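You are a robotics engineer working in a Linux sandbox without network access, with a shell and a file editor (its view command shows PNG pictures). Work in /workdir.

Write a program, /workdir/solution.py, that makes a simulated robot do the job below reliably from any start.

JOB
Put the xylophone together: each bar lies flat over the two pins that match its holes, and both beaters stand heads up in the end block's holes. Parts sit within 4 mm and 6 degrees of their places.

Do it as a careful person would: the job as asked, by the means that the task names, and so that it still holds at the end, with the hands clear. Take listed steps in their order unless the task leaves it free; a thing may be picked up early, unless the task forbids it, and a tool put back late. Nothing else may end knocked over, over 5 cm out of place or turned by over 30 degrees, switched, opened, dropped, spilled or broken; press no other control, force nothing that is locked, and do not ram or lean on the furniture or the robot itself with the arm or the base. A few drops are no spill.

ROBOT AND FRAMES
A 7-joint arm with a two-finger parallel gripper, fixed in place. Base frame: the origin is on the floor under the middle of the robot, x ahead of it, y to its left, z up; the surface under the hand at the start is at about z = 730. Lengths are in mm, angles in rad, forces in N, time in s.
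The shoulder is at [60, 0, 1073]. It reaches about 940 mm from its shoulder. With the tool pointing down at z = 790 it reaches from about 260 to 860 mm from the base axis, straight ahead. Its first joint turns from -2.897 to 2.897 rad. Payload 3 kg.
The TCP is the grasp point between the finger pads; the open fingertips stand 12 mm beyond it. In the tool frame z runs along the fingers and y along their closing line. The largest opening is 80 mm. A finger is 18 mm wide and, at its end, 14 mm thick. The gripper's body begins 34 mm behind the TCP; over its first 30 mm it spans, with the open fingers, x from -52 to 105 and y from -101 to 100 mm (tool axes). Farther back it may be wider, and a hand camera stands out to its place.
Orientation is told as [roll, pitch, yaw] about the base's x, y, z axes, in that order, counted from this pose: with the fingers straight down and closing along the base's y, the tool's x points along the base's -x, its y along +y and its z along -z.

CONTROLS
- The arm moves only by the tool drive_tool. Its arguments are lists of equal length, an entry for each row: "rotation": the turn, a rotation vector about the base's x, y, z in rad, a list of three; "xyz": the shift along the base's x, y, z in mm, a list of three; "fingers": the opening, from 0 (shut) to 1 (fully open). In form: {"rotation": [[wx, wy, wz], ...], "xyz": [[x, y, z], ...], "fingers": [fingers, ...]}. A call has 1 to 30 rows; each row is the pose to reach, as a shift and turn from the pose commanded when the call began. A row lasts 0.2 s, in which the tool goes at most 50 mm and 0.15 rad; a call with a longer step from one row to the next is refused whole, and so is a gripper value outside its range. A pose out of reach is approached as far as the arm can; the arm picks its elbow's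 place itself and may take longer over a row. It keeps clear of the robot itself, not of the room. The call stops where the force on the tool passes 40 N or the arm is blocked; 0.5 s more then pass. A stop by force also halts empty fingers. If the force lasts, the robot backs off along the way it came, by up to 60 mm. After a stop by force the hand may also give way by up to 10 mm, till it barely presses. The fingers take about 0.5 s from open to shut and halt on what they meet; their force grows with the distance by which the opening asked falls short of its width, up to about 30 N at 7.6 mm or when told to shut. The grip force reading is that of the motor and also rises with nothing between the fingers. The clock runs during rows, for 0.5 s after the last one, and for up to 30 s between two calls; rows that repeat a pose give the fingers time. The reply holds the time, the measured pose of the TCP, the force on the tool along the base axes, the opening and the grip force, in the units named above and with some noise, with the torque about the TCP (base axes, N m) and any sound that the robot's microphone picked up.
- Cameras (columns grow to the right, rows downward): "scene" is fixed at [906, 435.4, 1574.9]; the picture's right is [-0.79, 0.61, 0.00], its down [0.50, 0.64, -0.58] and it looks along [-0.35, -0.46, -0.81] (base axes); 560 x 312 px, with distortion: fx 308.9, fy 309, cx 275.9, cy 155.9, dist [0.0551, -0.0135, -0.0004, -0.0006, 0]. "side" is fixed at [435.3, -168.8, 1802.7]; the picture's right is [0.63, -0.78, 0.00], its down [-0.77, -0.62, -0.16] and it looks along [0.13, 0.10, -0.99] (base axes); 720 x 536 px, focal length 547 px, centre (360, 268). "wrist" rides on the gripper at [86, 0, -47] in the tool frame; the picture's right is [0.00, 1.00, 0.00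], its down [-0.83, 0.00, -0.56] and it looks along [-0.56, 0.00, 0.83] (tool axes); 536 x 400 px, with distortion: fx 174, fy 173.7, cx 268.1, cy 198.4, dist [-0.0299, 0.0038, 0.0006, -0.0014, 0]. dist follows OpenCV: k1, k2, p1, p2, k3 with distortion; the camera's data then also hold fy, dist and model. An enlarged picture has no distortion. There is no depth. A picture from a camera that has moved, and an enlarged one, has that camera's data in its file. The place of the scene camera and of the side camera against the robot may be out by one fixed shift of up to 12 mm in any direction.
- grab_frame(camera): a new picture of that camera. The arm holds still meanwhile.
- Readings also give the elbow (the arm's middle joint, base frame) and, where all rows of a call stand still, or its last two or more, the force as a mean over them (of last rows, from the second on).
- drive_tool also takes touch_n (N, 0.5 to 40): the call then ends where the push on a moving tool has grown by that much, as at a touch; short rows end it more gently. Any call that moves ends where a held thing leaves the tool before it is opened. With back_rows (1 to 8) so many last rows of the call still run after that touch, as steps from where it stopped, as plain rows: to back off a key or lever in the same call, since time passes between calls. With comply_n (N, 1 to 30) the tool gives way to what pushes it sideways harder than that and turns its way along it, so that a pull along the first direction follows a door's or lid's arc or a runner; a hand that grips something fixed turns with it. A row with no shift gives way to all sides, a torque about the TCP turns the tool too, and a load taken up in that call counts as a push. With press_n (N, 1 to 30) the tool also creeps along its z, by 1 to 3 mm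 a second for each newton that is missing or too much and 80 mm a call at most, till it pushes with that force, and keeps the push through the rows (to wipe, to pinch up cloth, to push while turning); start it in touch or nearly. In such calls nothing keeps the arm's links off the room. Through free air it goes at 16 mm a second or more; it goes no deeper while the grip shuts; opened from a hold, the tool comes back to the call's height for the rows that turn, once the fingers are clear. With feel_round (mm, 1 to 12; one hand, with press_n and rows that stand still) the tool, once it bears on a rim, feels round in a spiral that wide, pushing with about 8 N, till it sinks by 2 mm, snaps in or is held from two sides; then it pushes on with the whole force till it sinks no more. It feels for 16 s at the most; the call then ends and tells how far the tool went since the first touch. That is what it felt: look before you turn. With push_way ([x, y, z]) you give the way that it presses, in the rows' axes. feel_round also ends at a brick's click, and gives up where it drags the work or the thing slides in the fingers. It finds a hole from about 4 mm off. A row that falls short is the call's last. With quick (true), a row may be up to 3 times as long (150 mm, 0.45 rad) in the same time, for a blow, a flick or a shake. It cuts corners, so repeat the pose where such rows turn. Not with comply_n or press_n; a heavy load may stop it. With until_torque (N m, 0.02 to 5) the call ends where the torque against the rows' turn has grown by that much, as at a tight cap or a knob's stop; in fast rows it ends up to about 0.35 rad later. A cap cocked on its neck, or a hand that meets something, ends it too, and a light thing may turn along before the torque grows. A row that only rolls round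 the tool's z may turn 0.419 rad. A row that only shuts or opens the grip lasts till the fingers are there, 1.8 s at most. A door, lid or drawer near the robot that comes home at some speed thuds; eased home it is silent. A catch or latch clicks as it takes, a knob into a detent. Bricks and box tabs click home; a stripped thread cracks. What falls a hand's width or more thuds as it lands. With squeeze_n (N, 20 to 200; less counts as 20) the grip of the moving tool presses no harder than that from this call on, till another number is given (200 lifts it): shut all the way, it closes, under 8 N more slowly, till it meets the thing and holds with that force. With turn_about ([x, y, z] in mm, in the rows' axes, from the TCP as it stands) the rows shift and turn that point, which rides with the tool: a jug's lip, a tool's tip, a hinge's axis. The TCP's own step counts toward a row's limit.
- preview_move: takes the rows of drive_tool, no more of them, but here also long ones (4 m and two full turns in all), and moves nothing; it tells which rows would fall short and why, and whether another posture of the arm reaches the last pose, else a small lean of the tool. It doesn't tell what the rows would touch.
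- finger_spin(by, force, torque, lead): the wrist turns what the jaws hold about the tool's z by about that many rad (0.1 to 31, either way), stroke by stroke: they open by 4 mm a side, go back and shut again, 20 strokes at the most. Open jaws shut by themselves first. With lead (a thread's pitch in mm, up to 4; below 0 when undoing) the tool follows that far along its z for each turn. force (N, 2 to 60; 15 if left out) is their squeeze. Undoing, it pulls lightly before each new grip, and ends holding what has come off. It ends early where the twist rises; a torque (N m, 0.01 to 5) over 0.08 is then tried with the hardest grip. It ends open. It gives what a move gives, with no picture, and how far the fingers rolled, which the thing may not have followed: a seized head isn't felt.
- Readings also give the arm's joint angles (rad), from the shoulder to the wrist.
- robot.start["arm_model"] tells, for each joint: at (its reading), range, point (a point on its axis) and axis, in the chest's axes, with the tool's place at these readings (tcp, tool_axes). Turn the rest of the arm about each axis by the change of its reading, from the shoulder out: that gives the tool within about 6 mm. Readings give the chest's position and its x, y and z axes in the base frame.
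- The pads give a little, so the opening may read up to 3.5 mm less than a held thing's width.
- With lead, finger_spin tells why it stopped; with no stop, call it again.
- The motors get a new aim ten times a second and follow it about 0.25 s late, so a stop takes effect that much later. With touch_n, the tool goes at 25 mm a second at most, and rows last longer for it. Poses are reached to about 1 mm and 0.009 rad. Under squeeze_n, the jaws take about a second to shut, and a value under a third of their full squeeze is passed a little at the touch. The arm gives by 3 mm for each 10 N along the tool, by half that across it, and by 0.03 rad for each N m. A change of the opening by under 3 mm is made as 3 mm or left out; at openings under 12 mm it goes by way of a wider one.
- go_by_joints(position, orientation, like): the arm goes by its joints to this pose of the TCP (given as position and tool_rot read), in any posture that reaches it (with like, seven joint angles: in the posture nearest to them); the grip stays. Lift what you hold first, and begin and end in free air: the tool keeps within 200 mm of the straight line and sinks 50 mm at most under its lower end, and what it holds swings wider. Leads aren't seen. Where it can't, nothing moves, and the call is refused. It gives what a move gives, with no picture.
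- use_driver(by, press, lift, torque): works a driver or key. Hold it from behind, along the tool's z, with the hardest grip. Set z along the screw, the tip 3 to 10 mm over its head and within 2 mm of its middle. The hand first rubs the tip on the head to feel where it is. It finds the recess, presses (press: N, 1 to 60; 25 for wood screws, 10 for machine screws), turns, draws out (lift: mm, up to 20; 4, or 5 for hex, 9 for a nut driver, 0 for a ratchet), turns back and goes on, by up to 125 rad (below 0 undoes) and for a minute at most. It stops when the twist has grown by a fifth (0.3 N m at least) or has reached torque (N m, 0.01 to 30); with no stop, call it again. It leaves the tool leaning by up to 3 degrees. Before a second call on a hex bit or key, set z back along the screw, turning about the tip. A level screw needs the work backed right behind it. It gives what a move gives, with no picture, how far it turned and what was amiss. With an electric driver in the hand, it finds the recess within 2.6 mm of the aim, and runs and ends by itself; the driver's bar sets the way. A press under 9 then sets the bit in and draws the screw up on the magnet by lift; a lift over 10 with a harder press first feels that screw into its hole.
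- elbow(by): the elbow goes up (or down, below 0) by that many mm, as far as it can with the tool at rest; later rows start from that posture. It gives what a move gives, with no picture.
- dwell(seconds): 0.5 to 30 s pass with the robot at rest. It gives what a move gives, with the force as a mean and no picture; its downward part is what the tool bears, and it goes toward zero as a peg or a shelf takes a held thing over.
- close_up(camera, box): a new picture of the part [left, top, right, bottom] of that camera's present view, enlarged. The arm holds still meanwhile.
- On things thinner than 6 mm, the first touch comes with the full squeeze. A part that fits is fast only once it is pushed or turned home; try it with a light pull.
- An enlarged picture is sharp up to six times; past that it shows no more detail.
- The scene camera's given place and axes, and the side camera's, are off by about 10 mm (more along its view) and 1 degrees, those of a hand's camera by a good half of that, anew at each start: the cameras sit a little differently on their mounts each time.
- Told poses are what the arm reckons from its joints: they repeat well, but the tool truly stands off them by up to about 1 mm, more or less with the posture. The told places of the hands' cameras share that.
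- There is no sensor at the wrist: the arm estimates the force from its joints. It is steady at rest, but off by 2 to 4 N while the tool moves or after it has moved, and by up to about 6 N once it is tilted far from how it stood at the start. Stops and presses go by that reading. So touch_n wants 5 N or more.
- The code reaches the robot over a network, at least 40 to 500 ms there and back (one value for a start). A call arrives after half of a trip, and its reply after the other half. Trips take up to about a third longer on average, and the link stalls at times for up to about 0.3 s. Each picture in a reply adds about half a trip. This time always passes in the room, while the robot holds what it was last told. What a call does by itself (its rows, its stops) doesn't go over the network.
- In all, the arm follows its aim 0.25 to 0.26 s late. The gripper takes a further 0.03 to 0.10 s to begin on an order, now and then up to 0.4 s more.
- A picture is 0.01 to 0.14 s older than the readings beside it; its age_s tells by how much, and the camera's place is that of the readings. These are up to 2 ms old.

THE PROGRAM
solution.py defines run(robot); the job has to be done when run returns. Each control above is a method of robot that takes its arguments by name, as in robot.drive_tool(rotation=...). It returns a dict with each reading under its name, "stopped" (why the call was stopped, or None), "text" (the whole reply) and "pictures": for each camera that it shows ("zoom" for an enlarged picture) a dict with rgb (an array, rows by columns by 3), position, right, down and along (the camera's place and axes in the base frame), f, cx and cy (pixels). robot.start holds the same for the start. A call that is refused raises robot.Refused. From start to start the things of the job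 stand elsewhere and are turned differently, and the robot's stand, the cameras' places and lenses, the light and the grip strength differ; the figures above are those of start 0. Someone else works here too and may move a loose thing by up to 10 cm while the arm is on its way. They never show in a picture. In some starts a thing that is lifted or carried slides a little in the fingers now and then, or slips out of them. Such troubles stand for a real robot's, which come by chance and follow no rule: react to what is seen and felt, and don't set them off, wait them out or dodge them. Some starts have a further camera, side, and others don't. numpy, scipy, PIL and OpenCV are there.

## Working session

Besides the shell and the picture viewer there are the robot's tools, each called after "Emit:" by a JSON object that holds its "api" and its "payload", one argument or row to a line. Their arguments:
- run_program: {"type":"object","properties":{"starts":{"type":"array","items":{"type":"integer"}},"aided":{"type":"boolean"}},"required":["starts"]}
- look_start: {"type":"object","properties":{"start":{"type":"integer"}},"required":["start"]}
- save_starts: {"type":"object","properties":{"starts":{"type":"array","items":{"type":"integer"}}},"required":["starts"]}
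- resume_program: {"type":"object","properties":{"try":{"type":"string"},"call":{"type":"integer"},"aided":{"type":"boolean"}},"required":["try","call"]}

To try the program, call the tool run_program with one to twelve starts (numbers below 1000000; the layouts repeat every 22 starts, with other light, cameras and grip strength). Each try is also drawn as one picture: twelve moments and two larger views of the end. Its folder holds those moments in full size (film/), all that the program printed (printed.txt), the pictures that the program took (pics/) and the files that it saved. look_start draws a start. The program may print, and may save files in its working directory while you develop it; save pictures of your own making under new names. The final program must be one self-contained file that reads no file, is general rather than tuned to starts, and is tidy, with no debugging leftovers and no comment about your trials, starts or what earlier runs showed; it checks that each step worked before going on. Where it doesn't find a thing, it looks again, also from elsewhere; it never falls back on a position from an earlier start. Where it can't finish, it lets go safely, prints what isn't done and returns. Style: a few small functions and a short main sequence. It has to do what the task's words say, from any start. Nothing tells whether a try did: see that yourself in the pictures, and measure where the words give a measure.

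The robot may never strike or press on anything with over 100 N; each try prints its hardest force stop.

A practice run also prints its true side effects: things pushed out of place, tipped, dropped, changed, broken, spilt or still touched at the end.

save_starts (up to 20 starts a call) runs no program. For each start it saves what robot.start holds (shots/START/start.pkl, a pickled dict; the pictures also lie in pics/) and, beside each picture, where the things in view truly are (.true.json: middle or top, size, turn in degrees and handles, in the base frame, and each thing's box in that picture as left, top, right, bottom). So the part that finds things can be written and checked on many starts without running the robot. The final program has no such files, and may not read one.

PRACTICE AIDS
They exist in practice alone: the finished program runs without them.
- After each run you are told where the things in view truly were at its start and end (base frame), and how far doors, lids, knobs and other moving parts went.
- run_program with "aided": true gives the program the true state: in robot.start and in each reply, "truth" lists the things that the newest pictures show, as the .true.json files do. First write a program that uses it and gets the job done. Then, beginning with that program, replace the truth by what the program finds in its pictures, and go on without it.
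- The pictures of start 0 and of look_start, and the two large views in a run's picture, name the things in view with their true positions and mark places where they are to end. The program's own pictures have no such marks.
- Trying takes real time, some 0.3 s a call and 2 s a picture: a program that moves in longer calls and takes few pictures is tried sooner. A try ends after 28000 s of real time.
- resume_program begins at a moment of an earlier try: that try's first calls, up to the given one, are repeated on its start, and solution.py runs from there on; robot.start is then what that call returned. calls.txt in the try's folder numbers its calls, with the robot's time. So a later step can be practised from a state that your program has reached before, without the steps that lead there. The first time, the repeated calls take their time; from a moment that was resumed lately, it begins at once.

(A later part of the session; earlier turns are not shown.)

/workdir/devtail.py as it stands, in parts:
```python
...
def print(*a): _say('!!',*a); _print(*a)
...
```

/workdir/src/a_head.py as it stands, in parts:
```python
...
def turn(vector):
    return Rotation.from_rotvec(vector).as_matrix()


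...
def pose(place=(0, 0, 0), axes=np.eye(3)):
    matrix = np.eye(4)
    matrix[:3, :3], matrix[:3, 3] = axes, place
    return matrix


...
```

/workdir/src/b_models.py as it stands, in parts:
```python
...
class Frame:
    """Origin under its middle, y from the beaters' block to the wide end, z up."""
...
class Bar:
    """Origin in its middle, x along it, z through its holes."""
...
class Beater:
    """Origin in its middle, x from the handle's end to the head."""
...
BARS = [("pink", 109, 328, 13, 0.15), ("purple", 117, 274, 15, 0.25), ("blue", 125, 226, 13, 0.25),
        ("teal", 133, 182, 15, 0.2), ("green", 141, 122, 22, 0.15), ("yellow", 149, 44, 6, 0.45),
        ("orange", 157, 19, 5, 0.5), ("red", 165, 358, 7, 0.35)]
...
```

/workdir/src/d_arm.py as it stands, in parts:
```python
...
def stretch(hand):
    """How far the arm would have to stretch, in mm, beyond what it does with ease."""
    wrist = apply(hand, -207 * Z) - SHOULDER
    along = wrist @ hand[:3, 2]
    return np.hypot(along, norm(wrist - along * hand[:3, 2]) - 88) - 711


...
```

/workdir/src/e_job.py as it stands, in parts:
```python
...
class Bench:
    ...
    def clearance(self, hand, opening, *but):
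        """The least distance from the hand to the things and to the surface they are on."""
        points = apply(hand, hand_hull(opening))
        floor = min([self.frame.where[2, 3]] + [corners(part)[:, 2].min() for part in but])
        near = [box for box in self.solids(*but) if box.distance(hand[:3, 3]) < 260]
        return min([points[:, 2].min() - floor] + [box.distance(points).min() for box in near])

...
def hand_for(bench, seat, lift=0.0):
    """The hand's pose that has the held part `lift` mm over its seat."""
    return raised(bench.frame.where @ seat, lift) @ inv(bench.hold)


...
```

View /workdir/m.png

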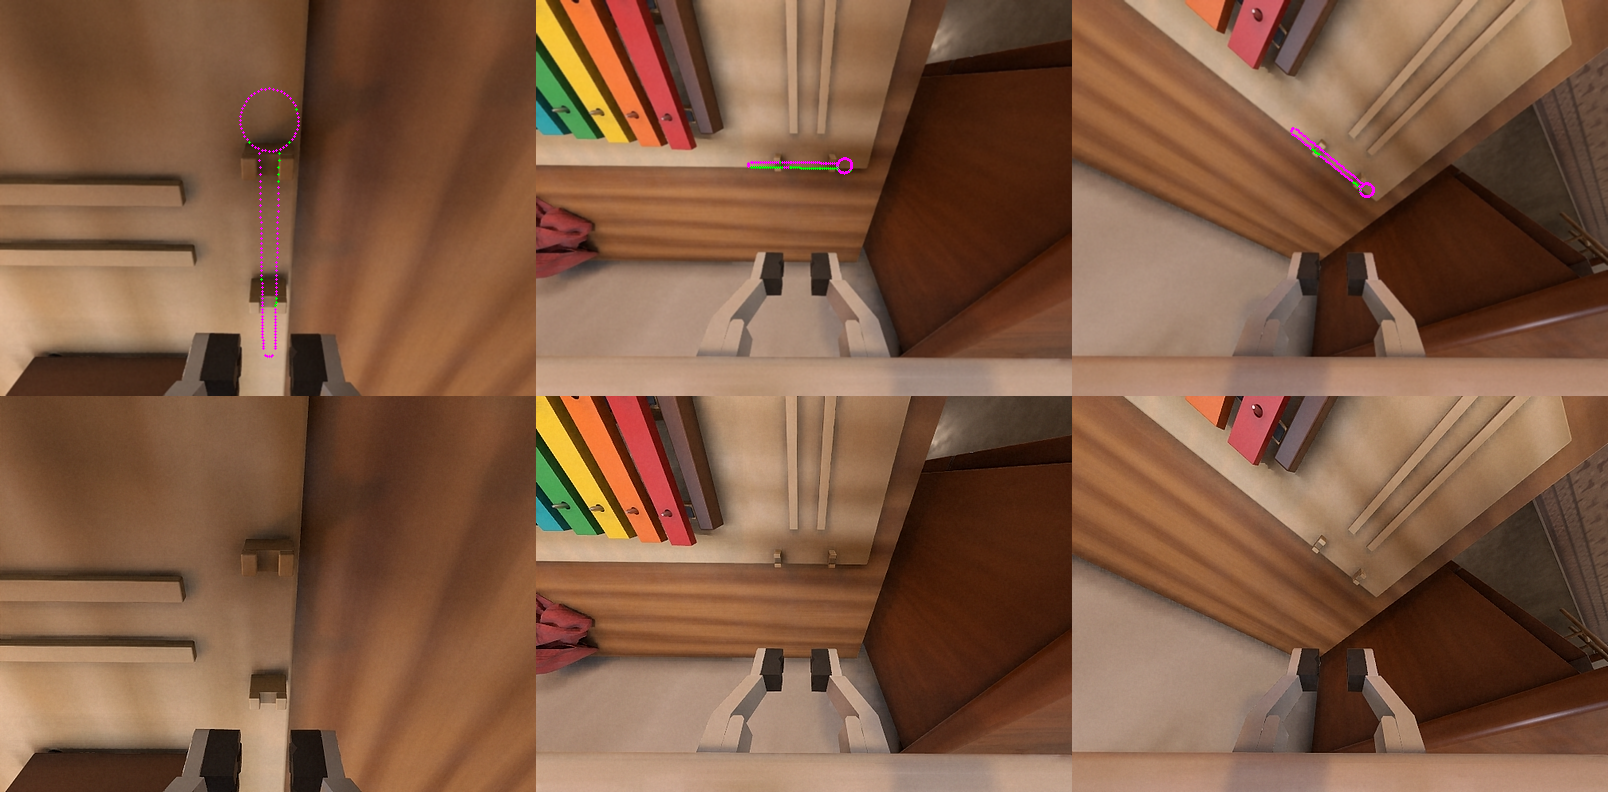

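```bash
cd /workdir; cat > t14.py <<'E'
from dv import *
class B(Bench):
    def __init__(s,F):
        s.frame=Frame(); s.frame.where=F; s.bars=[Bar(*r) for r in BARS]; s.beaters=[Beater(),Beater()]; s.held=s.hold=None
for F in (pose([677,-130,742]),pose([627,-180,742]),pose([535,493,742],turn(np.radians(45)*Z)),pose([627,20,742])):
  print(F[:2,3])
  b=B(F)
  for bar,y in zip(b.bars,Frame.SLOTS): bar.where=F@pose([0,y,46.5])
  for hi,hole in enumerate(Frame.HOLES):
    b.beaters[0].where=None if hi==0 else F@pose(Frame.HOLES[0]+50.6*Z,np.c_[Z,-Y,X])
    b.held=b.beaters[1]
    for reach in (70,78,86,94,102):
        b.hold=pose([79.6-reach,0,1]); out=[]
        for a in range(0,131,10):
            seat=pose(hole+50.6*Z,turn(np.radians(a)*Z)@np.c_[Z,-Y,X]); H=hand_for(b,seat)
            out.append(f'{b.clearance(H,24):4.1f}/{stretch(H@pose(-30*Z)):4.0f}')
        print(' ',hi,reach,' '.join(out))
E
python t14.py
```

```text
[ 677. -130.]
  0 70  0.0/-209  0.0/-196  0.0/-175  0.0/-146  0.0/-112  0.0/ -74  0.0/ -33  3.7/   9  5.6/  50 15.2/  90 11.3/ 127  8.4/ 161  5.3/ 191  5.1/ 215
  0 78  0.0/-212  0.0/-199  0.0/-178  0.0/-149  0.0/-115  0.0/ -76  0.0/ -35  3.7/   6  9.9/  48 15.2/  88 11.3/ 125  8.4/ 159  5.3/ 189  5.1/ 214
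  0 86  0.0/-215  0.0/-202  0.0/-181  0.0/-152  0.5/-118  0.5/ -79  0.5/ -38  3.7/   4  9.9/  46 15.2/  85 11.3/ 123  8.4/ 157  5.3/ 187  5.2/ 212
  0 94  0.0/-218  1.1/-205  2.7/-184  2.7/-155  7.8/-120  8.5/ -82  8.5/ -40  9.3/   2 13.0/  43 17.4/  83 14.1/ 121 11.9/ 155 10.0/ 185  9.9/ 211
  0 102  1.3/-220  1.7/-208  7.9/-187 10.7/-158 12.9/-123 16.5/ -84 16.5/ -43 16.9/  -1 19.2/  41 22.4/  81 20.0/ 119 18.5/ 153 17.3/ 184 17.3/ 209
  1 70  0.0/-253  5.1/-238  4.3/-214  3.0/-184  2.8/-149  5.1/-110  5.3/ -69  8.4/ -28 11.3/  13 11.8/  51  5.6/  87  3.7/ 120  0.0/ 148  0.0/ 171
  1 78  0.0/-256  5.1/-241  4.3/-218  3.0/-187  2.8/-152  5.1/-113  5.3/ -72  8.4/ -30 11.3/  10 11.8/  49  9.6/  85  3.7/ 118  0.0/ 146  0.0/ 169
  1 86  5.5/-260  5.1/-244  4.3/-221  3.0/-191  2.8/-155  5.2/-116  5.3/ -74  8.4/ -33 11.3/   8 11.8/  47  9.6/  83  3.7/ 116  0.5/ 144  0.0/ 167
  1 94  5.5/-263  9.9/-248  9.5/-224  9.0/-194  8.9/-158  9.9/-118 10.0/ -77 11.9/ -35 14.1/   6 11.8/  45  9.6/  81  6.6/ 114  1.7/ 142  0.0/ 166
  1 102  5.7/-266 10.0/-251 15.3/-227 16.8/-197 16.7/-161 17.3/-121 17.3/ -79 18.5/ -37 17.1/   4 11.8/  43  9.6/  79  0.9/ 112  0.0/ 141  0.0/ 164
[ 627. -180.]
  0 70  0.0/-223  0.0/-205  0.0/-179  0.0/-147  0.0/-110  0.0/ -71  0.0/ -29  3.7/  12  5.6/  52 15.2/  90 11.3/ 126  8.4/ 157  5.3/ 184  5.1/ 205
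  0 78  0.0/-226  0.0/-208  0.0/-183  0.0/-150  0.0/-113  0.0/ -73  0.0/ -32  3.7/  10  9.9/  50 15.2/  88 11.3/ 124  8.4/ 155  5.3/ 182  5.1/ 204
  0 86  0.0/-229  0.0/-211  0.0/-186  0.0/-153  0.5/-116  0.5/ -76  0.5/ -34  3.7/   7  9.9/  48 15.2/  86 11.3/ 122  8.4/ 153  5.3/ 180  5.2/ 202
  0 94  0.0/-232  1.1/-214  2.7/-189  2.7/-156  7.8/-119  8.5/ -79  8.5/ -37  9.3/   5 13.0/  46 17.4/  84 14.1/ 120 11.9/ 151 10.0/ 179  9.9/ 201
  0 102  1.3/-235  1.7/-217  7.9/-192 10.7/-159 12.9/-122 16.5/ -81 16.5/ -39 16.9/   3 19.2/  44 22.4/  82 20.0/ 118 18.5/ 150 17.3/ 177 17.3/ 199
  1 70  0.0/-262  5.1/-242  4.3/-214  3.0/-180  2.8/-142  5.1/-102  5.3/ -61  8.4/ -20 11.3/  19 11.8/  56  5.6/  89  3.7/ 119  0.0/ 144  0.0/ 163
  1 78  0.0/-266  5.1/-245  4.3/-217  3.0/-183  2.8/-145  5.1/-105  5.3/ -64  8.4/ -23 11.3/  17 11.8/  53  9.6/  87  3.7/ 117  0.0/ 142  0.0/ 161
  1 86  5.5/-269  5.1/-249  4.3/-220  3.0/-186  2.8/-148  5.2/-108  5.3/ -66  8.4/ -25 11.3/  14 11.8/  51  9.6/  85  3.7/ 115  0.5/ 140  0.0/ 160
  1 94  5.5/-272  9.9/-252  9.5/-224  9.0/-190  8.9/-151  9.9/-110 10.0/ -69 11.9/ -28 14.1/  12 11.8/  49  9.6/  83  6.6/ 113  1.7/ 139  0.0/ 158
  1 102  5.7/-276 10.0/-255 15.3/-227 16.8/-192 16.7/-154 17.3/-113 17.3/ -71 18.5/ -30 17.1/  10 11.8/  47  9.6/  81  0.9/ 111  0.0/ 137  0.0/ 157
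[535. 493.]
  0 70  0.0/-195  0.0/-191  0.0/-181  0.0/-162  0.0/-135  0.0/-103  0.0/ -65  3.7/ -25  5.6/  17 15.2/  59 11.3/  99  8.4/ 137  5.3/ 172  5.1/ 203
  0 78  0.0/-198  0.0/-194  0.0/-184  0.0/-165  0.0/-138  0.0/-105  0.0/ -68  3.7/ -27  9.9/  14 15.2/  56 11.3/  97  8.4/ 135  5.3/ 170  5.1/ 201
  0 86  0.0/-200  0.0/-197  0.0/-187  0.0/-168  0.5/-141  0.5/-108  0.5/ -70  3.7/ -30  9.9/  12 15.2/  54 11.3/  95  8.4/ 133  5.3/ 168  5.2/ 200
  0 94  0.0/-203  1.1/-200  2.7/-190  2.7/-171  7.8/-144  8.5/-111  8.5/ -73  9.3/ -32 13.0/  10 17.4/  52 14.1/  93 11.9/ 131 10.0/ 167  9.9/ 198
  0 102  1.3/-205  1.7/-203  7.9/-192 10.7/-174 12.9/-147 16.5/-113 16.5/ -75 16.9/ -35 19.2/   8 22.4/  50 20.0/  91 18.5/ 129 17.3/ 165 17.3/ 196
  1 70  0.0/-246  5.1/-241  4.3/-229  3.0/-209  2.8/-181  5.1/-147  5.3/-109  8.4/ -69 11.3/ -28 11.8/  13  5.6/  53  3.7/  90  0.0/ 124  0.0/ 154
  1 78  0.0/-249  5.1/-244  4.3/-232  3.0/-212  2.8/-184  5.1/-150  5.3/-112  8.4/ -72 11.3/ -30 11.8/  11  9.6/  51  3.7/  88  0.0/ 122  0.0/ 152
  1 86  5.5/-252  5.1/-247  4.3/-236  3.0/-215  2.8/-187  5.2/-153  5.3/-115  8.4/ -74 11.3/ -33 11.8/   9  9.6/  49  3.7/  86  0.5/ 120  0.0/ 150
  1 94  5.5/-255  9.9/-250  9.5/-239  9.0/-218  8.9/-190  9.9/-156 10.0/-118 11.9/ -77 14.1/ -35 11.8/   6  9.6/  46  6.6/  84  1.7/ 118  0.0/ 149
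  1 102  5.7/-257 10.0/-253 15.3/-242 16.8/-221 16.7/-193 17.3/-159 17.3/-120 18.5/ -79 17.1/ -37 11.8/   4  9.6/  44  0.9/  82  0.0/ 117  0.0/ 147
[627.  20.]
  0 70  0.0/-302  0.0/-296  0.0/-283  0.0/-261  0.0/-232  0.0/-198  0.0/-160  3.7/-120  5.6/ -79 15.2/ -38 11.3/   0  8.4/  36  5.3/  69  5.1/  98
  0 78  0.0/-306  0.0/-300  0.0/-286  0.0/-265  0.0/-236  0.0/-201  0.0/-163  3.7/-123  9.9/ -81 15.2/ -41 11.3/  -2  8.4/  34  5.3/  67  5.1/  96
  0 86  0.0/-309  0.0/-303  0.0/-290  0.0/-268  0.5/-239  0.5/-204  0.5/-166  3.7/-125  9.9/ -84 15.2/ -44 11.3/  -5  8.4/  32  5.3/  65  5.2/  94
  0 94  0.0/-312  1.1/-306  2.7/-293  2.7/-272  7.8/-242  8.5/-208  8.5/-169  9.3/-128 13.0/ -87 17.4/ -46 14.1/  -7 11.9/  30 10.0/  63  9.9/  92
  0 102  1.3/-315  1.7/-310  7.9/-297 10.7/-275 12.9/-246 16.5/-211 16.5/-172 16.9/-131 19.2/ -89 22.4/ -48 20.0/  -9 18.5/  28 17.3/  61 17.3/  90
  1 70  0.0/-350  5.1/-342  4.3/-327  3.0/-303  2.8/-273  5.1/-238  5.3/-200  8.4/-160 11.3/-120 11.8/ -80  5.6/ -43  3.7/  -8  0.0/  23  0.0/  50
  1 78  0.0/-354  5.1/-346  4.3/-331  3.0/-307  2.8/-277  5.1/-242  5.3/-203  8.4/-163 11.3/-122 11.8/ -83  9.6/ -45  3.7/ -10  0.0/  21  0.0/  48
  1 86  5.5/-358  5.1/-350  4.3/-335  3.0/-311  2.8/-281  5.2/-245  5.3/-206  8.4/-166 11.3/-125 11.8/ -86  9.6/ -48  3.7/ -13  0.5/  19  0.0/  46
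  1 94  5.5/-361  9.9/-354  9.5/-338  9.0/-315  8.9/-284  9.9/-248 10.0/-209 11.9/-169 14.1/-128 11.8/ -88  9.6/ -50  6.6/ -15  1.7/  17  0.0/  45
  1 102  5.7/-365 10.0/-357 15.3/-342 16.8/-318 16.7/-288 17.3/-252 17.3/-212 18.5/-172 17.1/-131 11.8/ -91  9.6/ -52  0.9/ -17  0.0/  15  0.0/  43
```

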